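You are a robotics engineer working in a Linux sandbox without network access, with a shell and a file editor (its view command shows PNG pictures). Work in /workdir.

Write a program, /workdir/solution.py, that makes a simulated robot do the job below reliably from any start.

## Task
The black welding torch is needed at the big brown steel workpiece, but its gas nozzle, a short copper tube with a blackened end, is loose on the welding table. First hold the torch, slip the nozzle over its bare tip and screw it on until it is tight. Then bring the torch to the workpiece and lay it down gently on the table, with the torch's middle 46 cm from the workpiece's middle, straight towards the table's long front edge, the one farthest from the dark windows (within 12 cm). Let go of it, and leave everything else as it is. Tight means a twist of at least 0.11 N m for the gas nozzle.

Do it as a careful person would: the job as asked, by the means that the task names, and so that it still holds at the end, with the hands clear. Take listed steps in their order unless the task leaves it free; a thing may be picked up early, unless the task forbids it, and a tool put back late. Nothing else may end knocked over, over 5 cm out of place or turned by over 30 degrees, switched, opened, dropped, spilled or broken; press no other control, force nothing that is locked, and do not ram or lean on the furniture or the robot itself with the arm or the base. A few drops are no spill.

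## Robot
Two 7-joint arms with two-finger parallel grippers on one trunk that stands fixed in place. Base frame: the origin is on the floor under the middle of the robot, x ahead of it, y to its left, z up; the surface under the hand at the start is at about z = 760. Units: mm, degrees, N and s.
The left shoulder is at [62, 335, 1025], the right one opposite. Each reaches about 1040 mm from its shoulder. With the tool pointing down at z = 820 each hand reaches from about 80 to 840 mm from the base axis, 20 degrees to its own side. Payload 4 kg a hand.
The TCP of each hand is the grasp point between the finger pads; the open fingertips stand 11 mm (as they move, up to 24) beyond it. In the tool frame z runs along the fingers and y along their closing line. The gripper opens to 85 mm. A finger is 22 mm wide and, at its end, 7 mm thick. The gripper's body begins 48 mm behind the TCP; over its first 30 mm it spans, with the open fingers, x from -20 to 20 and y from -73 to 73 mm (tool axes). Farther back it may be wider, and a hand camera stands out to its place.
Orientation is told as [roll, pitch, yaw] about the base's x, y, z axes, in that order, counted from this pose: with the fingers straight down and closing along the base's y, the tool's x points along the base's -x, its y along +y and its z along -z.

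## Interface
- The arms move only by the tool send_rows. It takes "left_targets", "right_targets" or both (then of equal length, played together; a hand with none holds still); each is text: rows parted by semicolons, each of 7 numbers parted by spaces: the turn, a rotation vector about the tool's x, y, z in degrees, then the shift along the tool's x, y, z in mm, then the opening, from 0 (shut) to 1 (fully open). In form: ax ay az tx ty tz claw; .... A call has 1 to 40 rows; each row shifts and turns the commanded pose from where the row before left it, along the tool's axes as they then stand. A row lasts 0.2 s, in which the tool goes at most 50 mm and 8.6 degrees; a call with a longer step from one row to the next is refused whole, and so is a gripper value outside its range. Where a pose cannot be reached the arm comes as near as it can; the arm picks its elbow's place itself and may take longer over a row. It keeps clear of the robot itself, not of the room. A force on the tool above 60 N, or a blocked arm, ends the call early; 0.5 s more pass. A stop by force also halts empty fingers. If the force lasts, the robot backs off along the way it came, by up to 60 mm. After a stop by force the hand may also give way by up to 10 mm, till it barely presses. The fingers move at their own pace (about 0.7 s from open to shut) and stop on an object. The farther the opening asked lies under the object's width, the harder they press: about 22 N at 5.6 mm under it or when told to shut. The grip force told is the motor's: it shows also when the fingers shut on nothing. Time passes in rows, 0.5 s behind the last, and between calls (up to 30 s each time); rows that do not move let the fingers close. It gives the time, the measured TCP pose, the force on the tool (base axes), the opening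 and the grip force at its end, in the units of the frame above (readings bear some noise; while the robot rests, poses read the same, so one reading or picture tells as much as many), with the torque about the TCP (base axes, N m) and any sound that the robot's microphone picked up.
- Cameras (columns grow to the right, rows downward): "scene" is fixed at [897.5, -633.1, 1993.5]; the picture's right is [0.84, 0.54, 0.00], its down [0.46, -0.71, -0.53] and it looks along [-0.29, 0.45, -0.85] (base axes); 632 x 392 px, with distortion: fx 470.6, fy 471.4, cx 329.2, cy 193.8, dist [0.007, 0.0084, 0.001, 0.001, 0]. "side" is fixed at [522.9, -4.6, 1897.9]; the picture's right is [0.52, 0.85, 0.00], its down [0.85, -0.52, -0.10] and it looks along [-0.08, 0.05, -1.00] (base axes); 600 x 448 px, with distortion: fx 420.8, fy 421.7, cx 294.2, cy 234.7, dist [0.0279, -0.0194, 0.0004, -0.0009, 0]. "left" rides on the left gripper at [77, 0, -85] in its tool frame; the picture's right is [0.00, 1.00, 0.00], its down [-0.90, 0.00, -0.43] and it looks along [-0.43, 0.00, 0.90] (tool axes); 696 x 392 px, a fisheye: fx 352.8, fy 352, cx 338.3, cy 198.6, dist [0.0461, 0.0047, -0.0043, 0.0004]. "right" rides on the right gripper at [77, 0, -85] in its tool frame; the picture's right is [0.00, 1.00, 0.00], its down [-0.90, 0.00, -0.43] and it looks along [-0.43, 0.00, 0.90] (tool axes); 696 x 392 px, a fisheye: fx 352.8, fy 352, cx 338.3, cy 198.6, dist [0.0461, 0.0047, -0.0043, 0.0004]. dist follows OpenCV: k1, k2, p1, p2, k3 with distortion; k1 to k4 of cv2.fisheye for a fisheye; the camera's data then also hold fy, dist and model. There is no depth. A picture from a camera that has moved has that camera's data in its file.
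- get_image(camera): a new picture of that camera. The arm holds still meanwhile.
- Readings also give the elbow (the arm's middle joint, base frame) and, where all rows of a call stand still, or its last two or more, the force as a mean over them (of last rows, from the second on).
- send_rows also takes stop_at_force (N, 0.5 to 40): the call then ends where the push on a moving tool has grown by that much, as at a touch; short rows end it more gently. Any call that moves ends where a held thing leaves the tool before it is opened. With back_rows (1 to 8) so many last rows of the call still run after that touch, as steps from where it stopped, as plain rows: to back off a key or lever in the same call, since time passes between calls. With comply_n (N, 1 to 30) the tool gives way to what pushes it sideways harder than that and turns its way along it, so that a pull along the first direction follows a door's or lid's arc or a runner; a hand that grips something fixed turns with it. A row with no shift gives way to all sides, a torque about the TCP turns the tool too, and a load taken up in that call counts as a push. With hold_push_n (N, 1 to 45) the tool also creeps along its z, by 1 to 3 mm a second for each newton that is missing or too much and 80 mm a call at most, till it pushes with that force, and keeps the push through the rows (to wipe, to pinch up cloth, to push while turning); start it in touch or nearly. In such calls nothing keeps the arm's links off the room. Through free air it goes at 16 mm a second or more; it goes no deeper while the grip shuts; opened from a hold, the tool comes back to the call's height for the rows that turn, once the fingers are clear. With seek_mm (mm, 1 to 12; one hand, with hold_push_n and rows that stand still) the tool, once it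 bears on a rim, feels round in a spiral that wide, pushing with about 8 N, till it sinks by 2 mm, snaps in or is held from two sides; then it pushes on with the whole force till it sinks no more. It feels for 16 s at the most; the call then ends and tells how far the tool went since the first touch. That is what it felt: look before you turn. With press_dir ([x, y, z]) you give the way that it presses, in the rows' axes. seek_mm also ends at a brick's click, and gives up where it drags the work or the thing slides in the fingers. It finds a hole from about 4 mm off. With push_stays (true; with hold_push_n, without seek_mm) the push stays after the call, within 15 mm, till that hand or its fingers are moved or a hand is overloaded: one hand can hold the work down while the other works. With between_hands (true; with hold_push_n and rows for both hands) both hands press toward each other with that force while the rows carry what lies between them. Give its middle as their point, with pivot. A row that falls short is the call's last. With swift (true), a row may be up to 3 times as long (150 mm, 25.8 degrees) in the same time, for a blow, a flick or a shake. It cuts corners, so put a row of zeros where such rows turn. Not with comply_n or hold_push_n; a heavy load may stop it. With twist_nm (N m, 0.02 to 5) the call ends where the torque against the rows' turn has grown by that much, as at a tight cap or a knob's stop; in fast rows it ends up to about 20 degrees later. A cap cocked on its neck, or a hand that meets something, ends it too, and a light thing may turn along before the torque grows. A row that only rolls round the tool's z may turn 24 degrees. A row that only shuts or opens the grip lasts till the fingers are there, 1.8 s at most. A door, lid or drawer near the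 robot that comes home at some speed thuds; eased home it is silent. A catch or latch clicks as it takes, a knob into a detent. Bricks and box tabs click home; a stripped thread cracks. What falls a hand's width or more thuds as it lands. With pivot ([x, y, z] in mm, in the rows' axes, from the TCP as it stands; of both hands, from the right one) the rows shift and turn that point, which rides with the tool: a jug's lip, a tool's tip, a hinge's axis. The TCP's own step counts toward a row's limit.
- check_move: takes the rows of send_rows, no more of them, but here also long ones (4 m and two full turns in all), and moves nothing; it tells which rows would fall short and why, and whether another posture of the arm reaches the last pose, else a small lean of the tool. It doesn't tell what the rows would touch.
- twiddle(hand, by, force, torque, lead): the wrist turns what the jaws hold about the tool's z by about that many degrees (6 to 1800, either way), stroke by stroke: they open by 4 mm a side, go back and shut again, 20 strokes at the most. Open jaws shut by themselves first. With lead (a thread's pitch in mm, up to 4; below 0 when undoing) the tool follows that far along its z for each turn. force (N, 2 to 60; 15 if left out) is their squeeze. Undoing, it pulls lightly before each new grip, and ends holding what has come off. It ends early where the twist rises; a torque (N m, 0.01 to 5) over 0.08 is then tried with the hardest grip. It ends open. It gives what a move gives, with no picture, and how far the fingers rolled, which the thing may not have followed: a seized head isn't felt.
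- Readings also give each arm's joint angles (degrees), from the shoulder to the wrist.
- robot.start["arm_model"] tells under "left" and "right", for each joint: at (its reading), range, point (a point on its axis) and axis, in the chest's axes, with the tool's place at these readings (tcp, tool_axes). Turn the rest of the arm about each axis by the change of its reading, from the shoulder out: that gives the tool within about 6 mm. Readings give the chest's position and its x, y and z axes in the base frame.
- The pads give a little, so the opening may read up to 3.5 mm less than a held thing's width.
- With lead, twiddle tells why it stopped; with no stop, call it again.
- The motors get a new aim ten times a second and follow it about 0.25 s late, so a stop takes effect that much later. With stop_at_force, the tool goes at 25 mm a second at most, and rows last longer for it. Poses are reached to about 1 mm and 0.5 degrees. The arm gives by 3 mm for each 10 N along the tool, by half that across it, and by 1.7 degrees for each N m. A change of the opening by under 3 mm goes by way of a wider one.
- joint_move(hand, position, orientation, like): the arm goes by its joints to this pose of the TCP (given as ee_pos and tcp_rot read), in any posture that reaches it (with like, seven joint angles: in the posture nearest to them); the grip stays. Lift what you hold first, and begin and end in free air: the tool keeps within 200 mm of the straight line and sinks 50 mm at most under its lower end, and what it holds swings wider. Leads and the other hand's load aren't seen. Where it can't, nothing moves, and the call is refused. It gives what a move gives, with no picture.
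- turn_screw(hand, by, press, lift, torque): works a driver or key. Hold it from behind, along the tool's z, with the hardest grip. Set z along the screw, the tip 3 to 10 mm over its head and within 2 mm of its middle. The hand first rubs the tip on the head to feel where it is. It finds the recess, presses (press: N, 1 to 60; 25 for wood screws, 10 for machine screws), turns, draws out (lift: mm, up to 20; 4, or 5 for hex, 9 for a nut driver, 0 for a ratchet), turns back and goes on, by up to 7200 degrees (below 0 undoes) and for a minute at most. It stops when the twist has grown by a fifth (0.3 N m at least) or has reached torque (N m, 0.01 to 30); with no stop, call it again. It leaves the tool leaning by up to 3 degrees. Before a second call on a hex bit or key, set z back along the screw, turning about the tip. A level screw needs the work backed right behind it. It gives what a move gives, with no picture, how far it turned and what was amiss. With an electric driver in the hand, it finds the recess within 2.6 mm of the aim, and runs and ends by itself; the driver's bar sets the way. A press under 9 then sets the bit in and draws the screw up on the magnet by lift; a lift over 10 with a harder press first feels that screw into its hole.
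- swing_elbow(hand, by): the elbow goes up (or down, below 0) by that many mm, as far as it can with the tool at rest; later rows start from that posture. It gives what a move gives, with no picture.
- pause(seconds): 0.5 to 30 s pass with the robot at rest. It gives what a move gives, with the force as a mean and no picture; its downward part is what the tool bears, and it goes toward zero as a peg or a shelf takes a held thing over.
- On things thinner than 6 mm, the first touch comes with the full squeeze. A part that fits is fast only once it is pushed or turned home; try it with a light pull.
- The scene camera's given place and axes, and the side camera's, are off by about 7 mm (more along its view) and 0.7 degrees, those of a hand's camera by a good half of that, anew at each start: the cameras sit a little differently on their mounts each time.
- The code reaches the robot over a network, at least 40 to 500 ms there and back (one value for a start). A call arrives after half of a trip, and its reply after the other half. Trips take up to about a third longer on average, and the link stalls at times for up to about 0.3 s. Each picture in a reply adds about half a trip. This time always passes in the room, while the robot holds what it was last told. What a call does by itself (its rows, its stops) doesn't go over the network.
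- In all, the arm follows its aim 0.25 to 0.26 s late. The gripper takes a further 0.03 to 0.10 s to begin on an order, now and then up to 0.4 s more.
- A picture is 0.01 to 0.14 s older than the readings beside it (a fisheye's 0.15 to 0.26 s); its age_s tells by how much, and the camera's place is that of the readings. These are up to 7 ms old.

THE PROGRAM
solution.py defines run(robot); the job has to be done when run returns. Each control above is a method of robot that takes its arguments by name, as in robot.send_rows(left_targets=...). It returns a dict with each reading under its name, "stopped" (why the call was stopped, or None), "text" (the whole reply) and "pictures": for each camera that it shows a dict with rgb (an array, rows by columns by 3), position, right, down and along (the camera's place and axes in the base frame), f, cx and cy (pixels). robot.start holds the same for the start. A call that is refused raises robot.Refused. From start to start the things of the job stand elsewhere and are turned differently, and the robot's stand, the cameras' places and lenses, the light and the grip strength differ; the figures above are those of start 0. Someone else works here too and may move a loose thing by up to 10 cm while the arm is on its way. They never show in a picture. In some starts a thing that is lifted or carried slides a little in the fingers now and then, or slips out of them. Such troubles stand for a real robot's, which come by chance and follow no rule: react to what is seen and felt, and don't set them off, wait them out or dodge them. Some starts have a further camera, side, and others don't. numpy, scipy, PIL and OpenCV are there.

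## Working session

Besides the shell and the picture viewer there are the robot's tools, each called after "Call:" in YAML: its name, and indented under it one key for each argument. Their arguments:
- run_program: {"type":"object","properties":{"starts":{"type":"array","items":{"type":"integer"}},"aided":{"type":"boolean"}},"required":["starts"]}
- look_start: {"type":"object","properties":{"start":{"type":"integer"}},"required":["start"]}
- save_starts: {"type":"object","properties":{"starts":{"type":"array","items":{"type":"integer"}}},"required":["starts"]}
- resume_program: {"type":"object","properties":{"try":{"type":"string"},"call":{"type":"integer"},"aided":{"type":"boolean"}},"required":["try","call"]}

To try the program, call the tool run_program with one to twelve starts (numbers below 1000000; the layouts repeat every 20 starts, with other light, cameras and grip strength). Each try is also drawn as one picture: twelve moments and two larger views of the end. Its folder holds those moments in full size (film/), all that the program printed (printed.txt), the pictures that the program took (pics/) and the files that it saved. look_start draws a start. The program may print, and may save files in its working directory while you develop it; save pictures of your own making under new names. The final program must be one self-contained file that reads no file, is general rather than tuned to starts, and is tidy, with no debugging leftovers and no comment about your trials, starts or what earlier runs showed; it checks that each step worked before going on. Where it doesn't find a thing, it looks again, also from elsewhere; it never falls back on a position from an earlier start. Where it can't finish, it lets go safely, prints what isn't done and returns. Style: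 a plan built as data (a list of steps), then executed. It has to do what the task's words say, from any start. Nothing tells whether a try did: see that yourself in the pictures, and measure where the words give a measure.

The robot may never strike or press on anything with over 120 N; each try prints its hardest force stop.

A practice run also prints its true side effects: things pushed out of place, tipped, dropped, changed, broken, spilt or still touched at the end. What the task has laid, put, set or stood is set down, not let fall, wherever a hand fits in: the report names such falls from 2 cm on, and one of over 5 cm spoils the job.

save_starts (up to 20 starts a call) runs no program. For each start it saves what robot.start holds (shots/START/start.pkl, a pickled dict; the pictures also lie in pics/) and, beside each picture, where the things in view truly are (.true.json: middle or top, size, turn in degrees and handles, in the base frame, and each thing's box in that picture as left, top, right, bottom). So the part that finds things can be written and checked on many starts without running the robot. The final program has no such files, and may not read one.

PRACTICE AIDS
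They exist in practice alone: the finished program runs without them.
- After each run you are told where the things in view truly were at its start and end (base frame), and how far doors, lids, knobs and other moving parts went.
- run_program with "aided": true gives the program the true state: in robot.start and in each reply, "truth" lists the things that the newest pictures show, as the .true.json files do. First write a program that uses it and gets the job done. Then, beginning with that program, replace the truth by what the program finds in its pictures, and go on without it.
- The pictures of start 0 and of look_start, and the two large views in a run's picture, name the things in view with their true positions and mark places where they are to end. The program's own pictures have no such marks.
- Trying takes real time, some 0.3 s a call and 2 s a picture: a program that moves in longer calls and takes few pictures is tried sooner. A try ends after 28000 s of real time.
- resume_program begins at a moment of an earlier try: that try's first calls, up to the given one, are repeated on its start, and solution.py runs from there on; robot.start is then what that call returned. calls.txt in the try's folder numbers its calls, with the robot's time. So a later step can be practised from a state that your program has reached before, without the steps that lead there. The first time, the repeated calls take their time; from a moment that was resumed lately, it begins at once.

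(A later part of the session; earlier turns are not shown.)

```bash
cd /workdir && cat solution.py | sed -n 420,830p
```

```text
def nozzle_likeness(view, images, origins, axes):
    """How well nozzles at some poses agree with the copper, the dark end and the outline in a view."""
    side = np.cross(axes, view.pose()[0] - origins)
    side /= np.linalg.norm(side, axis=1, keepdims=True) + 1e-9
    frames = np.stack([np.cross(side, axes), side, axes], axis=1)        # toward the eye, across, along

    def mean(name, marks):
        points = np.array([radius * heading(angle) + distance * Z for distance, radius, angle in marks])
        return np.nan_to_num(view.sample(images[name], origins[:, None] + points @ frames)).mean(axis=1)

    copper = [(at, 11.4, angle) for at in range(3, 39, 5) for angle in (-55, -25, 25, 55)]
    beside = [(at, 15.5, angle) for at in range(3, 39, 7) for angle in (-90, 90)]
    soot = [(at, 9.8, angle) for at in (55, 59, 63) for angle in (-60, -35, 35, 60)]
    flanks = [(at, np.interp(at, (41, 66), (11.4, 9.3)), angle) for at in range(3, 66, 6) for angle in (-90, 90)]
    ends = [(0, 10.5, angle) for angle in range(-60, 61, 24)] + [(66, 9.3, angle) for angle in range(120, 241, 24)]
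    return (0.35 * (mean("copper", copper) - mean("copper", beside))
            + 0.15 * (mean("dark", soot) - mean("copper", soot))
            + 0.3 * mean("edge", flanks) + 0.2 * mean("edge", ends))


def find_nozzle(view):
    """The nozzle standing or lying loose on the table, known by its copper and its shape, or None."""
    table, eye = view.camera.table_height, view.pose()[0]
    copper = np.clip((view.warmth() - 0.08) / 0.15, 0, 1) * (view.redness() < 0.3) * ~view.hidden()
    colours = {"copper": copper, "dark": np.clip((0.8 - view.shade()) / 0.3, 0, 1)}
    rough, fine = ({**colours, **ring_images(view, blur)} for blur in (1.8, 1.0))
    found, best = None, 0.66
    for points in blobs(view, cv2.blur(copper, (3, 3)) > 0.7, table + NOZZLE_RADIUS):
        patch, _, length, width = extent(points)
        if length > 130 or width < 10:
            continue
        for upright in (True, False):
            pose = np.append((patch + upright * (eye - patch) * 8 / (eye - patch)[2])[:2], 0)      # x, y, bearing
            for images, step, counts in ((rough, 2.5, (4, 4, 18)), (rough, 1.0, (3, 3, 3)), (fine, 0.3, (4, 4, 4))):
                trials = pose + lattice(counts * np.array([1, 1, not upright])) * step * [1, 1, 4]
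                way = np.radians(trials[:, 2])
                axes = np.column_stack([np.cos(way), np.sin(way), 0 * way]) * (not upright) + Z * upright
                origins = trials * [1, 1, 0] + table * Z + (NOZZLE_RADIUS * Z - 20 * axes) * (not upright)
                scores = nozzle_likeness(view, images, origins, axes) + 0.02 * upright
                index = scores.argmax()
                pose = trials[index]
            if scores[index] > best:
                found, best = Part(origins[index], axes[index]), scores[index]
    return found


def find_held_nozzle(views):
    """The mouth and the axes of the nozzle held end on, in the tool's axes, or None."""
    view, best = views[-1], np.array([0.0, 0.0, 20.0, 0.0])          # shifts in x, y and z, and the tilt about y
    for blur, step, counts in ((1.6, 0.8, (10, 0, 36, 7)), (1.0, 0.4, (3, 3, 3, 3)), (1.0, 0.15, (3, 3, 3, 3))):
        images = [ring_images(each, blur) for each in views]
        trials = best + lattice(counts) * step * [1, 1, 1, 1.8]
        axes = Rotation.from_rotvec(np.radians(trials[:, 3:]) * Y).as_matrix()
        mouths = trials[:, :3] + NOZZLE_GRIP * axes[:, :, 2]
        score = np.zeros(len(trials))
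        for distance, radius, kind, arc in NOZZLE_RINGS:
            ring = np.array([radius * heading(angle) - distance * Z for angle in np.linspace(-arc, arc, 36)])
            points = view.tcp + (mouths[:, None] + ring @ axes.transpose(0, 2, 1)) @ view.axes.T
            image = np.mean([each[kind] for each in images], axis=0)
            seen = view.sample(image, points)
            score += np.nansum(seen, axis=1) / np.maximum(np.isfinite(seen).sum(axis=1), 12) / len(NOZZLE_RINGS)
        index = score.argmax()
        best = trials[index]
    return (mouths[index] * [1, 0, 1], axes[index]) if score[index] > 0.45 else None


def find_tip(views, guess, shape):
    """The bare tip or the nozzle on the torch's neck, from its collar on, in views from several sides, or None."""
    masks = []
    for view in views:
        copper, soot = (view.warmth() - 0.08) / 0.2, (0.85 - view.shade()) / 0.25
        mask = copper if shape is BARE_TIP else np.maximum(copper, soot)
        masks.append(np.where(view.hidden(), np.nan, np.clip(mask, 0, 1)))
    side = unit(np.cross(guess.axis, Z))
    up = np.cross(side, guess.axis)
    span = np.arange(-45, 46, 3)
    offsets = np.reshape(np.meshgrid(span, span, span[10:-10:2]), (3, -1)).T @ np.array([side, up, guess.axis])
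    line = guess.origin + offsets[:, None] + guess.axis * np.arange(4, shape[-1][1], 5)[:, None]
    score = np.zeros(len(offsets))
    for view, mask in zip(views, masks):
        flank = (shape[0][2] + 5.5) * unit(np.cross(guess.axis, view.pose()[0] - guess.origin))
        smooth = cv2.blur(np.nan_to_num(mask), (7, 7))
        on, left, right = (np.nan_to_num(view.sample(smooth, line + shift)) for shift in (0, flank, -flank))
        score += (on - np.maximum(left, right)).mean(axis=1)
    start = Part(guess.origin + offsets[score.argmax()], guess.axis)
    tip = fit_part(views, masks, start, shape, [X, Y, Z], [side, up], margins=(8, 4, 2.5))
    scores = [match(view, mask, tip, shape) for view, mask in zip(views, masks)]
    return tip if sum(score > 0.35 for score in scores) >= 2 else None


def find_workpiece(view):
    """The middle of the big workpiece, where the rows of holes end at a rusty plate, or None."""
    back = heading(view.camera.grid[2])
    side = np.cross(Z, back)
    light, warmth = (np.where(view.hidden(), np.nan, cv2.blur(image, (3, 3)))
                     for image in (view.rgb.mean(axis=-1), view.warmth()))
    steps = np.arange(-25, 26) * HOLE_PITCH
    holes = at_height(view.camera.grid, view.camera.table_height) + steps[:, None, None] * back + steps[:, None] * side
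    beside = np.minimum(*(view.sample(light, holes + way * HOLE_PITCH / 2) for way in (side, -side)))
    shade, rusty = view.sample(light, holes) / (beside + 1), view.sample(warmth, holes) > 0.07
    last = (shade[:-6] < 0.7) & (shade[1:-5] > 0.7) & (shade[2:-4] > 0.7) & (rusty[5:-1] | rusty[6:])
    if last.sum() < 4:
        return None
    foot = np.median(holes[:-6][last], axis=0) + (HOLE_PITCH / 2 + WEB_SETBACK) * back
    across = np.arange(-400, 401, 5)
    web = view.sample(warmth, foot + np.arange(30, 67, 6)[:, None, None] * Z + across[:, None] * side)
    fit = np.convolve(np.nan_to_num(np.clip(web.mean(axis=0) / 0.06 - 1, -1, 1)), np.ones(int(WEB_WIDTH / 5)), "same")
    if fit.max() < 0.5 * WEB_WIDTH / 5:
        return None
    return foot + (across[fit > fit.max() - 2].mean() - WEB_OFFSET) * side


# ---------------------------------------------------------------------------------------------
# Arms

SHOULDER = np.array([60.0, 335.0, 1025.0])        # the left one; the right one is its mirror image
WAITING = np.array([430.0, 400.0, 1060.0])
HAND_LENGTH, ARM_LENGTH = 310.0, 730.0            # from the TCP to the wrist, and on to the shoulder
SPARE, LOADED_SPARE = 12.0, 60.0                  # of that length; stretched farther, a loaded arm sags
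CLEAR_HEIGHT = 150.0                              # over the table
FINGERS_DOWN = {"left": [0, 30, -25, 78, 14, 82], "right": [-25, 30, -50, 82, 24, 85]}   # joints 1 to 6
FINGERS_LEVEL = [-15, 45, -8, 110, -78, 84, 110]  # the left arm, elbow high, fingers toward the right

Load = namedtuple("Load", "name width origin axes")    # a held thing, in the tool's axes


class Arm:
    """One arm with its gripper and camera. The readings are shared with the other arm."""

    def __init__(self, robot, name, readings):
        self.robot, self.name, self.readings = robot, name, readings
        self.side = 1 if name == "left" else -1
        self.shoulder = SHOULDER * [1, self.side, 1]
        self.aim = (self.tcp, self.axes)
        self.opening = 1.0
        self.load = self.other = None
        self.camera = Camera(readings["pictures"][name], self.tcp, self.axes)
        self.first_view = self.view_of(readings)

    def reading(self, name):
        return np.array(self.readings[f"{self.name}_{name}"], float)

    @property
    def tcp(self):
        return self.reading("ee_pos")

    @property
    def axes(self):
        return to_axes(self.reading("tcp_rot"))

    @property
    def width(self):
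        return float(self.reading("grip_width"))

    def holds(self, name):
        return self.load is not None and self.load.name == name

    def has_dropped(self):
        return self.load is not None and self.width < self.load.width - 6

    def wrist_roll(self, place, axes):
        """About where the last joint stands at a pose with the fingers down."""
        yaw = bearing(axes[:, 2] - axes[:, 0]) - bearing(place - self.shoulder)
        return ((168 - yaw if self.name == "left" else 155 + yaw) + 180) % 360 - 180

    def within_reach(self, place, axes, spare=None):
        """A place, drawn in toward the shoulder as far as the arm's length and its load require."""
        if spare is None:
            spare = LOADED_SPARE if self.holds("torch") else SPARE
        wrist = place - HAND_LENGTH * axes[:, 2] - self.shoulder
        excess = np.linalg.norm(level(wrist)) - np.sqrt((ARM_LENGTH - spare) ** 2 - wrist[2] ** 2)
        return place - max(excess, 0) * unit(level(wrist))

    def reaches(self, place, axes):
        return np.allclose(self.within_reach(place, axes, 0), place) and abs(self.wrist_roll(place, axes)) < 155

    def call(self, control, **arguments):
        try:
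            reply = getattr(self.robot, control)(**arguments)
        except self.robot.Refused as refusal:
            raise Refusal(f"{control} was refused: {refusal}") from refusal
        self.readings.update(reply)
        if reply.get("stopped") or control in ("joint_move", "twiddle"):
            self.aim = (self.tcp, self.axes)
        for arm in (self, self.other):
            if arm.has_dropped():
                self.aim = (self.tcp, self.axes)
                raise Trouble(f"the {arm.load.name} slipped out of the {arm.name} hand")
        return reply

    def send(self, rows, **options):
        """Play rows of turns and shifts; False if they were stopped early."""
        for first in range(0, len(rows), 40):
            text = ";".join(" ".join(f"{value:.3f}" for value in (*row, self.opening))
                            for row in rows[first:first + 40])
            if self.call("send_rows", **{f"{self.name}_targets": text}, **options)["stopped"]:
                return False
        return True

    def move(self, place, axes=None, step=40, swing=8, rest=0, **options):
        """Go straight to a pose. With a stop among the options, tell whether it was reached untouched."""
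        start, start_axes = self.aim
        axes = start_axes if axes is None else axes
        rotation = turn_between(start_axes, axes)
        count = int(np.ceil(max(np.linalg.norm(place - start) / step, np.linalg.norm(rotation) / swing, 1e-3)))
        rows = []
        for done in np.arange(count) / count:
            current = start_axes @ Rotation.from_rotvec(np.radians(rotation) * done).as_matrix()
            rows.append(np.r_[rotation, current.T @ (place - start)] / count)
        if not self.send(rows + [np.zeros(6)] * rest, **options):
            if options:
                return False
            raise Trouble(f"the {self.name} arm was stopped: {self.readings['stopped']}")
        # Rows count from the pose last commanded, which the readings show only with some scatter.
        error, tilt = self.tcp - place, turn_between(axes, self.axes)
        if np.linalg.norm(error) > 30 or np.linalg.norm(tilt) > 6:
            self.aim = (self.tcp, self.axes)
            raise Trouble(f"the {self.name} arm fell short")
        share = 0.3 if np.linalg.norm(error) < 2 else 0.7
        self.aim = (place + share * error, axes @ Rotation.from_rotvec(np.radians(tilt) * share).as_matrix())
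        return True

    def rise(self, height=CLEAR_HEIGHT):
        """Go up to at least a height over the table."""
        place = at_height(self.aim[0], self.camera.table_height + height)
        if self.tcp[2] < place[2] - 5:
            self.move(self.within_reach(place, self.aim[1]), step=25)

    def roll_to(self, angle):
        """Roll the hand about its own axis until the last joint stands at an angle."""
        by = angle - self.reading("joint angles")[6]
        count = int(abs(by) / 15) + 1
        self.send([np.r_[0, 0, by / count, 0, 0, 0]] * count)
        self.aim = (self.tcp, self.axes)

    def travel(self, place, axes):
        """Go by the joints through free air, into a posture with the elbow high."""
        roll = float(np.clip(self.wrist_roll(place, axes), -170, 170))
        like = FINGERS_LEVEL if axes[2, 2] > -0.6 else FINGERS_DOWN[self.name] + [roll]
        target = dict(hand=self.name, position=self.within_reach(place, axes).tolist(),
                      orientation=to_angles(axes).tolist(), like=like)
        self.rise()
        try:
            reply = self.call("joint_move", **target)
        except Refusal:
            self.roll_to(like[6])
            reply = self.call("joint_move", **target)
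        if reply["stopped"]:
            raise Trouble(f"the {self.name} arm was stopped: {reply['stopped']}")

    def park(self):
        """Get an empty hand out of the other one's way."""
        place = WAITING * [1, self.side, 1]
        if self.load is None and np.linalg.norm(self.tcp - place) > 30:
            self.travel(place, facing(90))

    def open(self, opening=1.0):
        self.load, self.opening = None, opening
        self.send([np.zeros(6)])

    def withdraw(self):
        """Let go, and draw the fingers back until they are clear."""
        self.open()
        if self.axes[2, 2] > -0.6:
            self.move(self.aim[0] - 100 * self.aim[1][:, 2], step=25)
        self.rise()

    def grip(self, name, width, origin, axes):
        """Shut the fingers on a thing of a known width and pose."""
        self.opening = 0.0
        self.send([np.zeros(6)])
        if abs(self.width - width) > 3:
            raise Trouble(f"the {self.name} hand did not close on the {name}")
        self.load = Load(name, self.width, self.axes.T @ (origin - self.tcp) * [1, 0, 1], self.axes.T @ axes)

    def load_pose(self):
        return self.tcp + self.axes @ self.load.origin, self.axes @ self.load.axes

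    def pose_for(self, origin, axes):
        """The tool's pose that puts the held thing at a pose."""
        tool = axes @ self.load.axes.T
        return origin - tool @ self.load.origin, tool

    def force(self):
        self.call("pause", seconds=0.6)
        return self.reading("mean force")

    def view_of(self, reply):
        return View(self.camera, reply["pictures"][self.name]["rgb"], self.tcp, self.axes, self.width)

    def look(self):
        self.call("pause", seconds=0.5)
        view = self.view_of(self.call("get_image", camera=self.name))
        self.camera.learn(view)
        return view


# ---------------------------------------------------------------------------------------------
# Finding, taking and setting down

# Places that the arms reach well, with heights counted from the table.
WORK_SPOT = np.array([470.0, -77.0, 200.0])     # the torch's collar while the nozzle is fitted
PASS_SPOT = np.array([590.0, 10.0, 0.0])        # the torch's handle, on its way from hand to hand
STAND_SPOT = np.array([570.0, 60.0, 0.0])       # the nozzle, when it has to be set down
SEARCH_SPOTS = [(500, -40), (500, -330), (750, -250), (500, 40), (500, 330), (750, 250)]
LOOKOUTS = [((620, 330, 390), 0), ((660, 240, 390), 10), ((580, 430, 370), -12), ((560, 120, 370), -10),
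            ((520, 330, 400), 25), ((520, 60, 370), -40)]                   # place and bearing
SIGHTING_POSES = [(180, -45), (180, -135), (165, -225), (165, -290)]        # distance from the collar, and roll
PASS_BEARING, FINAL_BEARING = 115.0, 105.0      # of the handle; the stiff hose lies at ease there
CARRY_HEIGHT = 62.0
STAND_UP_LEAN, REACHING_LEAN = 25.0, 8.0
MOST_SLIDE = 12.0                               # of the nozzle along the fingers

HOSE_SLACK, HOSE_PULL = 35.0, 23.0
GOAL_DISTANCE = 460.0
GOAL_TOLERANCE, LAST_GOAL_TOLERANCE = 80.0, 105.0    # the second holds after three deliveries
TIGHT_TWIST, THREAD_LEAD, LEAST_TURN = 0.17, 1.25, 330.0
MOST_STEPS, MOST_TROUBLES = 80, 15

FINDERS = {"nozzle": find_nozzle, "torch": find_torch}


class Job:
    """What is known and what has been done so far."""

    def __init__(self, robot):
        readings = dict(robot.start)
        self.left, self.right = Arm(robot, "left", readings), Arm(robot, "right", readings)
        self.left.other, self.right.other = self.right, self.left
        self.goal = None
        self.seen = dict.fromkeys(FINDERS)      # each thing's pose on the table, if known
        self.near = dict.fromkeys(FINDERS)      # where to begin looking for it otherwise
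        self.tip = None                         # the held torch's collar and the way its tip points
        self.turned = 0.0                       # how far the nozzle has been screwed on
        self.tight = False
        self.deliveries = 0

    @property
    def table(self):
        return self.left.camera.table_height

    def nearer_arm(self, point):
        return self.left if point[1] > 0 else self.right

    def notice(self, name, view):
        self.seen[name] = FINDERS[name](view)
        if self.seen[name] is not None:
            self.near[name] = self.seen[name].origin
        return self.seen[name]


def survey(job):
    """Calibrate the cameras on the table, find the workpiece and work out where the torch is to go."""
    left, right = job.left, job.right
    left.camera.learn(left.first_view)
    found = []
    for place, way in LOOKOUTS:
        left.travel(np.array(place) + job.table * Z, facing(way, 38))
        view = left.look()
        middle = None if left.camera.grid is None else find_workpiece(view)
        agreeing = [each for each in found if middle is not None and np.linalg.norm(each - middle) < 60]
        if agreeing:
            break
        found += [] if middle is None else [middle]
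    else:
        raise Trouble("the workpiece was not seen alike from two places")
    right.camera.guide = left.camera
    right.camera.learn(right.first_view)
    right.park()
    views = [left.first_view, right.look(), right.first_view]
    for name in FINDERS:
        any(job.notice(name, view) for view in views)
    # The robot stands at the table's front edge, and the rows of holes run square to that edge.
    job.goal = (middle + agreeing[0]) / 2 - GOAL_DISTANCE * heading(left.camera.grid[2])


def search(job, name):
    """Look for a thing from several sides, where it last was and then all over the table."""
    spots = [] if job.near[name] is None else [job.near[name]]
    for spot in spots + SEARCH_SPOTS:
        spot = at_height(spot, job.table + 200)
        arm = job.nearer_arm(spot)
        if arm.load:
            continue
        arm.other.park()
        for way in bearing(spot - arm.shoulder) + arm.side * np.array([50, 130, -50]):
            arm.travel(spot - 90 * heading(way), facing(way))
            if job.notice(name, arm.look()):
                return
    raise Trouble(f"the {name} was not found")


def come_down_on(job, arm, name, grip_on, width):
    """Bring the open fingers around a thing in stages, looking at it anew each time."""
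    arm.other.park()
    place, axes = grip_on(job.seen[name])
    arm.travel(place + 140 * Z + 40 * level(axes[:, 0]), axes)
    for stage in range(4):
        if job.notice(name, arm.look()) is None:
            raise Trouble(f"the {name} is not where it was seen")
        earlier, (place, axes) = place, grip_on(job.seen[name])
        if not arm.reaches(place, axes):
            raise Trouble(f"the {name} is out of the {arm.name} hand's reach")
        if stage and np.linalg.norm(place - earlier) < 6:
            break
        arm.move(arm.within_reach(place + 55 * Z, axes, 0), axes)
    else:
        raise Trouble(f"the {name} does not keep still")
    arm.opening = (width + 32) / 85
```

```bash
cd /workdir && cat solution.py | sed -n 830,1209p
```

```text
    arm.opening = (width + 32) / 85
    if not arm.move(place, axes, stop_at_force=6):
        raise Trouble(f"the {arm.name} hand touched something on its way down to the {name}")
    return job.seen[name]


def nozzle_grip(arm, nozzle, lean=0.0):
    """The tool's pose to take a standing nozzle end on, or a lying one across its middle."""
    if stands(nozzle):
        return nozzle.origin + NOZZLE_GRIP * Z, facing(90 * arm.side)
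    axes = facing(bearing(-nozzle.axis), lean)
    place = nozzle.origin + 30 * nozzle.axis + (15.0 if lean else 13.5) * axes[:, 2] / axes[2, 2]
    if not lean and abs(arm.wrist_roll(place, axes)) > 90:
        axes = facing(bearing(nozzle.axis))
    return place, axes


def pick_up_nozzle(job, arm, grip_on):
    nozzle = come_down_on(job, arm, "nozzle", grip_on, 2 * NOZZLE_RADIUS)
    axes = tool_axes(-nozzle.axis, np.cross(nozzle.axis, arm.axes[:, 1]))      # z points to the mouth
    arm.grip("nozzle", 2 * NOZZLE_RADIUS, nozzle.origin, axes)
    arm.rise()


def set_nozzle_down(job, arm):
    """Stand the held nozzle between the holes, or lay it there if the fingers are square to it."""
    camera = arm.camera
    spot = at_height(STAND_SPOT, job.table)
    spot += turn(Z, camera.grid[2]) @ level(HOLE_PITCH / 2 - camera.off_grid(spot))
    if arm.load.axes[2, 2] > 0.2:
        origin, axes = spot, tool_axes(-Z, heading(-95 * arm.side))
    else:
        origin, axes = spot + NOZZLE_RADIUS * Z, tool_axes(heading(25), arm.load_pose()[1][:, 0])
    place, tool = arm.pose_for(origin, axes)
    arm.other.park()
    arm.travel(place + 120 * Z, tool)
    arm.move(place + 50 * Z, tool, step=20)
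    arm.move(place - 5 * Z, tool, step=2, stop_at_force=3)
    arm.withdraw()
    job.seen["nozzle"], job.near["nozzle"] = Part(origin, -axes[:, 2]), origin


def torch_grip(arm, torch):
    """The tool's pose to take the lying torch by its handle, leaning outward if that is far away."""
    place, axes = torch.origin + TORCH_GRIP * torch.axes[:, 0] + 4.5 * Z, facing(bearing(torch.axes[:, 0]))
    if arm.reaches(place, axes):
        return place, axes
    axes = turn(np.cross(place - arm.shoulder, Z), REACHING_LEAN) @ axes
    return place - 3.5 * axes[:, 2], axes


def pick_up_torch(job, arm):
    torch = come_down_on(job, arm, "torch", lambda torch: torch_grip(arm, torch), 2 * HANDLE_RADIUS)
    arm.grip("torch", 2 * HANDLE_RADIUS, *torch)


def carrying_pose(arm, point, place, way, lean=-TORCH_LEAN):
    """The tool's pose that has a point of the held torch at a place, and its handle level along a bearing."""
    axes = torch_axes(heading(way), heading(way + 90 * np.sign(arm.load_pose()[1][2, 2])), lean)
    return arm.pose_for(place - axes @ point, axes)


def carry_torch(arm, place, axes, **options):
    arm.move(arm.within_reach(place, axes), axes, step=25, swing=5, **options)


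def lower_torch(job, arm, place):
    """Lower the hand toward a place until the table bears the torch, let go, and see how it lies."""
    resting = arm.within_reach(at_height(place, job.table + HANDLE_RADIUS + 4.5), arm.aim[1], SPARE)
    arm.move(resting, step=4, stop_at_force=12)
    job.near["torch"] = arm.load_pose()[0]
    arm.withdraw()
    job.notice("torch", arm.look())


def lay_torch_down(job, arm, spot, way):
    """Carry the held torch until its handle is over a spot, and lay it on the table there."""
    arm.other.park()
    arm.rise(CARRY_HEIGHT)
    place, axes = carrying_pose(arm, np.zeros(3), at_height(spot, job.table + CARRY_HEIGHT), way)
    carry_torch(arm, place, axes)
    lower_torch(job, arm, place)


# ---------------------------------------------------------------------------------------------
# The steps of the job

def stand_nozzle_up(job):
    """Stand a fallen nozzle up, after moving it nearer or turning it if the left hand cannot reach it."""
    nozzle = job.seen["nozzle"]
    if job.left.reaches(*nozzle_grip(job.left, nozzle, STAND_UP_LEAN)):
        arm, lean = job.left, STAND_UP_LEAN
    else:
        arm, lean = job.nearer_arm(nozzle.origin), 0.0
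    pick_up_nozzle(job, arm, lambda nozzle: nozzle_grip(arm, nozzle, lean))
    set_nozzle_down(job, arm)


def stand_by(job):
    """Bring the left hand beside the work spot, with its fingers pointing at it."""
    job.left.travel(WORK_SPOT + [0, 270, job.table + 20], tool_axes(-Y, X + Z))


def take_nozzle(job):
    def end_on(nozzle):
        if not stands(nozzle):
            raise Trouble("the nozzle has fallen over")
        return nozzle_grip(job.left, nozzle)

    pick_up_nozzle(job, job.left, end_on)
    stand_by(job)


def hold_torch(job):
    """Take the torch in the right hand and hold it up with its tip pointing to the left."""
    job.tip = None
    pick_up_torch(job, job.right)
    job.right.rise(WORK_SPOT[2])
    bent_left = job.right.load_pose()[1][2, 2] > 0
    spot = WORK_SPOT + [100 * bent_left, 0, job.table]
    carry_torch(job.right, *carrying_pose(job.right, COLLAR, spot, 45 if bent_left else 135, 8.5))


def in_line(tip, distance, roll):
    """A pose on the tip's axis, at a distance from the collar and facing it."""
    return tip.origin + distance * tip.axis, tool_axes(-tip.axis, Z) @ turn(Z, roll)


def sight_tip(job, shape, poses):
    """Measure the held torch's tip with the left camera while that rolls around it; return the views."""
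    origin, axes = job.right.load_pose()
    tip, views = Part(origin + axes @ COLLAR, axes @ TIP_WAY), []
    for distance, roll in poses:
        job.left.move(*in_line(tip, distance, roll))
        views.append(job.left.look())
        if len(views) >= 2:
            tip = find_tip(views, tip, shape)
            if tip is None:
                raise Trouble("the torch's tip was not seen")
    job.tip = tip
    return views


class Fitting:
    """Moves the held nozzle along the torch's tip. A gap is the distance from the collar to its mouth."""

    def __init__(self, arm, tip, roll):
        self.arm, self.tip, self.roll = arm, tip, roll
        self.offset = np.zeros(3)
        self.go(WIRE_END + 10, rest=1)
        self.free_force = arm.force()

    def go(self, gap, **options):
        origin, axes = in_line(self.tip, gap, self.roll)
        return self.arm.move(*self.arm.pose_for(origin + self.offset, axes), **options)

    def gap(self):
        return (self.arm.load_pose()[0] - self.tip.origin) @ self.tip.axis

    def feel(self, start, end, force):
        """Push or pull in small steps. Return the gap at which a force resists that, or None."""
        way = np.sign(end - start)
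        for gap in np.arange(start, end, 1.3 * way):
            self.go(gap, rest=3)
            if (self.free_force - self.arm.reading("mean force")) @ self.tip.axis * way > force:
                return gap
        return None

    def pass_shoulder(self):
        """Get the mouth over the step from the thin copper tip to the brass behind it."""
        if not self.go(BRASS_END + 5, step=2.5, stop_at_force=2.5):
            raise Trouble("the nozzle did not go over the tip")
        side = unit(np.cross(self.tip.axis, Z))
        inner, outer = [(1.2, angle) for angle in range(0, 360, 60)], [(2.3, angle) for angle in range(0, 360, 40)]
        for radius, angle in [(0, 0)] + inner + outer:
            self.offset = radius * turn(self.tip.axis, angle) @ side
            self.go(BRASS_END + 4)
            if self.feel(BRASS_END + 1, BRASS_END - 6, 0.9) is None:
                return
            self.go(BRASS_END + 4)
        raise Trouble("the nozzle catches on the tip's shoulder")

    def start_thread(self):
        """Seat the nozzle, give it its first turn, and try with a light pull that the thread has taken."""
        self.go(THREAD_START + 5, step=2.5, stop_at_force=2.5)
        gap = self.feel(self.gap(), THREAD_START - 9, 1.5)
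        if gap is None or gap > THREAD_START + 5:
            raise Trouble("the nozzle does not seat on the thread")
        for _ in range(4):
            self.roll += 50
            gap -= THREAD_LEAD * 50 / 360
            self.go(gap)
        held_at = self.feel(gap + 1.3, gap + 8, 1.5)
        if held_at is None:
            raise Trouble("the thread has not taken")
        self.go((gap + held_at) / 2, rest=1)
        return 4 * 50.0


def draw_off(job):
    """Draw the held nozzle back off the tip. If it holds fast, it is on the thread and stays there."""
    left = job.left
    if not left.move(left.aim[0] + 100 * job.tip.axis, step=4, stop_at_force=6):
        left.open()
        job.turned = LEAST_TURN


def slip_on(job):
    """Slip the nozzle over the tip and start it on the thread."""
    left = job.left
    held = find_held_nozzle(sight_tip(job, BARE_TIP, SIGHTING_POSES)[1:])
    if held is None:
        raise Trouble("the nozzle sits badly in the fingers")
    left.load = left.load._replace(origin=held[0], axes=held[1])
    if left.load.origin[2] > NOZZLE_GRIP + MOST_SLIDE:
        raise Trouble("the nozzle has slid out along the fingers")
    fitting = Fitting(left, job.tip, roll=-290)
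    try:
        fitting.pass_shoulder()
        job.turned = fitting.start_thread()
    except Trouble:
        draw_off(job)
        raise
    left.open(0.45)


def screw_tight(job):
    """Twiddle the nozzle until the twist rises. Take it off again if it jams early or spins on."""
    left = job.left
    if job.tip is None:
        stand_by(job)
        sight_tip(job, FITTED_NOZZLE, SIGHTING_POSES[:2])
        left.move(*in_line(job.tip, 110, -90))
    if not left.move(*in_line(job.tip, THREAD_START + NOZZLE_GRIP, -90), step=4, rest=2, stop_at_force=4):
        raise Trouble("the left hand touched something on its way to the nozzle")
    for _ in range(2):
        reply = left.call("twiddle", hand="left", by=900, force=15, torque=TIGHT_TWIST, lead=THREAD_LEAD)
        job.turned += reply["fingers rolled"]
        if reply["stopped"]:
            break
    if reply["stopped"] and "twist" not in reply["stopped"]:
        raise Trouble(f"the screwing was stopped: {reply['stopped']}")
    if reply["stopped"] and job.turned >= LEAST_TURN:
        job.tight = True
        left.withdraw()
        return
    if reply["stopped"]:
        left.call("twiddle", hand="left", by=-job.turned - 180, force=25, lead=-THREAD_LEAD)
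    left.grip("nozzle", 2 * NOZZLE_RADIUS, left.tcp + NOZZLE_GRIP * left.axes[:, 2], left.axes)
    job.turned = 0.0
    draw_off(job)
    raise Trouble("the nozzle does not screw on as it should")


def pass_over(job):
    """Lay the torch down where the left hand reaches it."""
    if not job.right.holds("torch"):
        pick_up_torch(job, job.right)
    lay_torch_down(job, job.right, PASS_SPOT, PASS_BEARING)


def deliver(job):
    """Take the torch a little past its place, if the hose allows, and back, so that the hose lies slack."""
    left = job.left
    pick_up_torch(job, left)
    left.rise(CARRY_HEIGHT)
    allowance = min(job.deliveries, 2) * HOSE_SLACK       # for a hose that has drawn the torch back before
    place, axes = carrying_pose(left, TORCH_MIDDLE, job.goal + [0, allowance, CARRY_HEIGHT], FINAL_BEARING)
    carry_torch(left, place + HOSE_SLACK * Y, axes, stop_at_force=HOSE_PULL)
    place[1] = min(place[1], left.tcp[1] - HOSE_SLACK)
    carry_torch(left, place, axes)
    job.deliveries += 1
    lower_torch(job, left, place)


def nozzle_in_use(job):
    return job.turned > 0 or job.left.holds("nozzle")


def nozzle_stands_ready(job):
    nozzle = job.seen["nozzle"]
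    return nozzle is not None and stands(nozzle) and job.left.reaches(*nozzle_grip(job.left, nozzle))


def lying_torch(job):
    return None if job.right.holds("torch") else job.seen["torch"]


def distance_to_goal(job):
    torch = lying_torch(job)
    if torch is None or job.goal is None:
        return np.inf
    return np.linalg.norm(level(torch.origin + torch.axes @ TORCH_MIDDLE - job.goal))


def torch_is_delivered(job):
    return distance_to_goal(job) < (GOAL_TOLERANCE if job.deliveries < 3 else LAST_GOAL_TOLERANCE)


def torch_is_passed(job):
    torch = lying_torch(job)
    return torch is not None and (job.left.reaches(*torch_grip(job.left, torch)) or torch_is_delivered(job))


# ---------------------------------------------------------------------------------------------
# The plan

# The first step that is not done is always the next one, so that lost ground is made up again.
# After a trouble, the hands set down all that they hold except what the step says to keep.
Step = namedtuple("Step", "name action is_done keep", defaults=[None])

PLAN = [
    Step("find the workpiece", survey, lambda job: job.goal is not None),
    Step("find the nozzle", lambda job: search(job, "nozzle"),
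         lambda job: nozzle_in_use(job) or job.seen["nozzle"] is not None),
    Step("stand the nozzle up", stand_nozzle_up, lambda job: nozzle_in_use(job) or nozzle_stands_ready(job)),
    Step("take the nozzle", take_nozzle, nozzle_in_use),
    Step("find the torch", lambda job: search(job, "torch"), lambda job: job.seen["torch"] is not None, "nozzle"),
    Step("hold the torch", hold_torch, lambda job: job.tight or job.right.holds("torch"), "nozzle"),
    Step("slip the nozzle over the tip", slip_on, lambda job: job.turned > 0),
    Step("screw the nozzle tight", screw_tight, lambda job: job.tight),
    Step("pass the torch to the left hand", pass_over, torch_is_passed),
    Step("lay the torch down at the workpiece", deliver, torch_is_delivered),
]


def free_hands(job, keep, on_the_spot):
    """Note what has been dropped, draw the empty hands clear, and set down what the others hold."""
    for arm in (job.left, job.right):
        if arm.has_dropped():
            job.seen[arm.load.name], job.near[arm.load.name] = None, arm.tcp
            arm.load = None
    for arm in (job.left, job.right):
        if arm.load is None:
            arm.withdraw()
    for arm in (job.right, job.left):
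        if arm.holds("torch") and on_the_spot:
            lower_torch(job, arm, arm.tcp)
        elif arm.holds("torch"):
            lay_torch_down(job, arm, job.seen["torch"].origin, bearing(job.seen["torch"].axes[:, 0]))
        elif arm.holds("nozzle") and keep != "nozzle":
            set_nozzle_down(job, arm)


def recover(job, keep=None):
    """Free the hands, with a few tries; False if that fails."""
    for on_the_spot in (False, False, True, True, True):
        try:
            free_hands(job, keep, on_the_spot)
            return True
        except Trouble as trouble:
            print(f"Trouble while freeing the hands: {trouble}")
    return False


def work(job):
    troubles = 0
    for _ in range(MOST_STEPS):
        step = next((step for step in PLAN if not step.is_done(job)), None)
        if step is None:
            return True
        print(f"Step: {step.name}")
        try:
            step.action(job)
        except Trouble as trouble:
            print(f"Trouble: {trouble}")
            troubles += 1
            if troubles >= MOST_TROUBLES or not recover(job, step.keep):
                break
    return False


def run(robot):
    job = Job(robot)
    if work(job):
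        print(f"Done: the nozzle came tight after {job.turned:.0f} degrees, "
              f"and the torch lies {distance_to_goal(job):.0f} mm from its place.")
        return
    recover(job)
    print("Not done: " + "; ".join(step.name for step in PLAN if not step.is_done(job)))
```

View /workdir/runs/045_start109/pics/224_left.png

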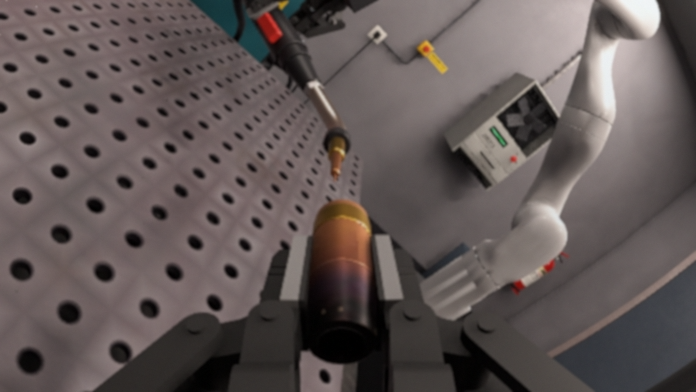

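View /workdir/runs/045_start109/pics/227_left.png

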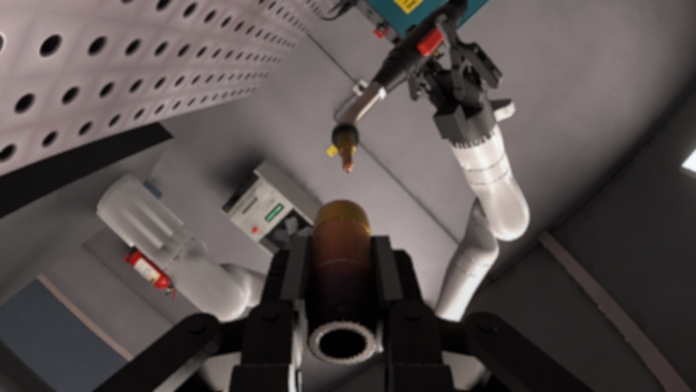

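```bash
cd /workdir && for s in 109 118 104 115; do echo "=== $s"; cat runs/045_start$s/printed.txt | head -80; done; ls runs/045_start109; sed -n 1,12p runs/045_start109/calls.txt | cut -c1-260
```

```text
=== 109
Step: find the workpiece
Step: take the nozzle
Trouble: the nozzle slipped out of the left hand
Step: find the nozzle
Step: stand the nozzle up
Step: take the nozzle
Step: hold the torch
Step: slip the nozzle over the tip
Trouble: the nozzle did not go over the tip
Step: take the nozzle
Trouble: the nozzle slipped out of the left hand
Step: find the nozzle
Step: stand the nozzle up
Trouble: the nozzle slipped out of the left hand
Step: find the nozzle
Step: stand the nozzle up
Trouble: the nozzle slipped out of the left hand
Step: find the nozzle
Step: stand the nozzle up
Trouble: the nozzle slipped out of the left hand
Step: find the nozzle
Step: stand the nozzle up
Step: take the nozzle
Step: hold the torch
Step: slip the nozzle over the tip
Trouble: the nozzle slipped out of the left hand
Step: find the nozzle
Trouble: the nozzle was not found
Step: find the nozzle
Trouble: the nozzle was not found
Step: find the nozzle
Trouble: the nozzle was not found
Step: find the nozzle
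Trouble: the nozzle was not found
Step: find the nozzle
Trouble: the nozzle was not found
Step: find the nozzle
Trouble: the nozzle was not found
Step: find the nozzle
Trouble: the nozzle was not found
Step: find the nozzle
Trouble: the nozzle was not found
Not done: find the nozzle; stand the nozzle up; take the nozzle; hold the torch; slip the nozzle over the tip; screw the nozzle tight; pass the torch to the left hand; lay the torch down at the workpiece
=== 118
Step: find the workpiece
Step: take the nozzle
Step: hold the torch
Trouble: the torch slipped out of the right hand
Step: find the torch
Step: hold the torch
Step: slip the nozzle over the tip
Trouble: the nozzle has slid out along the fingers
Step: take the nozzle
Trouble: the nozzle slipped out of the left hand
Step: find the nozzle
Step: stand the nozzle up
Step: stand the nozzle up
Trouble: the nozzle slipped out of the left hand
Step: find the nozzle
Step: stand the nozzle up
Trouble: the nozzle slipped out of the left hand
Step: find the nozzle
Step: stand the nozzle up
Step: take the nozzle
Trouble: the nozzle slipped out of the left hand
Step: find the nozzle
Step: take the nozzle
Trouble: the nozzle slipped out of the left hand
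Step: find the nozzle
Step: stand the nozzle up
Trouble: the nozzle slipped out of the left hand
Step: find the nozzle
Step: stand the nozzle up
Step: take the nozzle
Trouble: the nozzle slipped out of the left hand
Step: find the nozzle
Step: take the nozzle
Step: hold the torch
Step: slip the nozzle over the tip
Step: screw the nozzle tight
Step: pass the torch to the left hand
Step: lay the torch down at the workpiece
Done: the nozzle came tight after 537 degrees, and the torch lies 13 mm from its place.
=== 104
Step: find the workpiece
Step: take the nozzle
Step: hold the torch
Step: slip the nozzle over the tip
Trouble: the nozzle has slid out along the fingers
Step: take the nozzle
Step: hold the torch
Step: slip the nozzle over the tip
Step: screw the nozzle tight
Step: pass the torch to the left hand
Step: lay the torch down at the workpiece
Done: the nozzle came tight after 535 degrees, and the torch lies 22 mm from its place.
=== 115
Step: find the workpiece
Step: take the nozzle
Step: hold the torch
Step: slip the nozzle over the tip
Step: screw the nozzle tight
Step: pass the torch to the left hand
Step: lay the torch down at the workpiece
Trouble: the torch slipped out of the left hand
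Step: find the torch
Step: lay the torch down at the workpiece
Trouble: the torch slipped out of the left hand
Step: find the torch
Step: lay the torch down at the workpiece
Step: lay the torch down at the workpiece
Done: the nozzle came tight after 616 degrees, and the torch lies 19 mm from its place.
calls.txt
film
film.png
pics
printed.txt
solution.py
1 4.4 s joint_move
2 5.6 s pause
3 5.7 s get_image
4 8.7 s joint_move
5 9.9 s pause
6 10.0 s get_image
7 23.0 s joint_move
8 24.2 s pause
9 24.3 s get_image
10 31.3 s joint_move
11 32.4 s pause
12 32.6 s get_image
```

```bash
cd /workdir && sed -n 15,200p runs/045_start109/calls.txt | cut -c1-170
```

```text
15 36.3 s get_image
16 40.2 s send_rows
17 41.5 s send_rows
18 43.2 s send_rows
19 45.5 s joint_move
20 47.2 s send_rows
21 48.2 s send_rows
22 49.1 s send_rows
23 52.5 s joint_move
24 53.7 s pause
25 53.9 s get_image
26 57.2 s joint_move
27 58.4 s pause
28 58.5 s get_image
29 60.9 s send_rows
30 62.1 s pause
31 62.2 s get_image
32 66.5 s send_rows
33 67.7 s send_rows
34 69.4 s send_rows
35 75.4 s joint_move
36 76.9 s send_rows
37 83.0 s send_rows
38 84.5 s send_rows
39 85.9 s send_rows
40 87.2 s send_rows
41 92.3 s joint_move
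42 93.4 s pause
43 93.6 s get_image
44 96.0 s send_rows
45 97.2 s pause
46 97.5 s get_image
47 101.8 s send_rows
48 103.1 s send_rows
49 104.8 s send_rows
50 110.3 s joint_move
51 116.8 s joint_move
52 118.0 s pause
53 118.1 s get_image
54 120.9 s send_rows
55 122.0 s pause
56 122.2 s get_image
57 126.9 s send_rows
58 128.1 s send_rows
59 130.4 s send_rows
60 134.9 s send_rows
61 136.1 s send_rows
62 137.3 s pause
63 137.4 s get_image
64 141.2 s send_rows
65 142.4 s pause
66 142.6 s get_image
67 146.4 s send_rows
68 147.5 s pause
69 147.7 s get_image
70 151.2 s send_rows
71 152.3 s pause
72 152.4 s get_image
73 158.4 s send_rows
74 159.7 s pause
75 161.9 s send_rows
76 167.6 s send_rows
77 172.1 s send_rows
78 174.9 s send_rows
79 176.2 s send_rows
80 178.1 s send_rows
81 179.2 s pause
82 179.4 s get_image
83 187.4 s joint_move
84 199.8 s joint_move
85 201.3 s send_rows
86 206.0 s send_rows
87 207.5 s send_rows
88 209.2 s send_rows
89 210.4 s joint_move
90 211.6 s pause
91 211.7 s get_image
92 214.1 s send_rows
93 215.3 s pause
94 215.4 s get_image
95 219.6 s send_rows
96 220.8 s send_rows
97 222.5 s send_rows
98 224.1 s send_rows
99 225.0 s send_rows
100 228.7 s joint_move
101 229.8 s pause
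102 230.0 s get_image
103 242.8 s joint_move
104 243.9 s pause
105 244.1 s get_image
106 246.9 s send_rows
107 248.1 s pause
108 248.2 s get_image
109 252.8 s send_rows
110 254.1 s send_rows
111 256.1 s send_rows
112 257.8 s send_rows
113 258.6 s send_rows
114 270.0 s joint_move
115 271.1 s pause
116 271.3 s get_image
117 284.1 s joint_move
118 285.3 s pause
119 285.4 s get_image
120 288.0 s send_rows
121 289.1 s pause
122 289.2 s get_image
123 293.4 s send_rows
124 294.7 s send_rows
125 296.3 s send_rows
126 300.3 s send_rows
127 306.2 s joint_move
128 307.7 s send_rows
129 309.4 s send_rows
130 310.8 s send_rows
131 311.7 s send_rows
132 312.5 s send_rows
133 316.9 s joint_move
134 318.0 s pause
135 318.1 s get_image
136 322.9 s joint_move
137 324.0 s pause
138 324.2 s get_image
139 327.4 s send_rows
140 328.6 s pause
141 328.7 s get_image
142 333.5 s send_rows
143 334.7 s send_rows
144 336.4 s send_rows
145 338.1 s send_rows
146 338.9 s send_rows
147 342.3 s joint_move
148 343.5 s pause
149 343.6 s get_image
150 353.9 s joint_move
151 355.1 s pause
152 355.2 s get_image
153 358.1 s send_rows
154 359.2 s pause
155 359.4 s get_image
156 364.3 s send_rows
157 365.6 s send_rows
158 367.2 s send_rows
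159 377.8 s joint_move
160 379.7 s send_rows
161 385.6 s send_rows
162 387.1 s send_rows
163 388.5 s send_rows
164 389.8 s send_rows
165 394.9 s joint_move
166 396.1 s pause
167 396.2 s get_image
168 399.7 s send_rows
169 400.9 s pause
170 401.0 s get_image
171 405.5 s send_rows
172 406.9 s send_rows
173 408.6 s send_rows
174 414.1 s joint_move
175 420.4 s joint_move
176 421.6 s pause
177 421.7 s get_image
178 424.3 s send_rows
179 425.4 s pause
180 425.5 s get_image
181 430.2 s send_rows
182 431.5 s send_rows
183 433.7 s send_rows
184 438.0 s send_rows
185 439.2 s send_rows
186 440.4 s pause
187 440.5 s get_image
188 445.5 s send_rows
189 446.6 s pause
190 446.8 s get_image
191 450.8 s send_rows
192 452.4 s send_rows
193 454.1 s send_rows
194 463.0 s joint_move
195 467.3 s send_rows
196 470.4 s send_rows
197 472.6 s send_rows
198 474.4 s send_rows
199 475.5 s pause
200 475.7 s get_image
```

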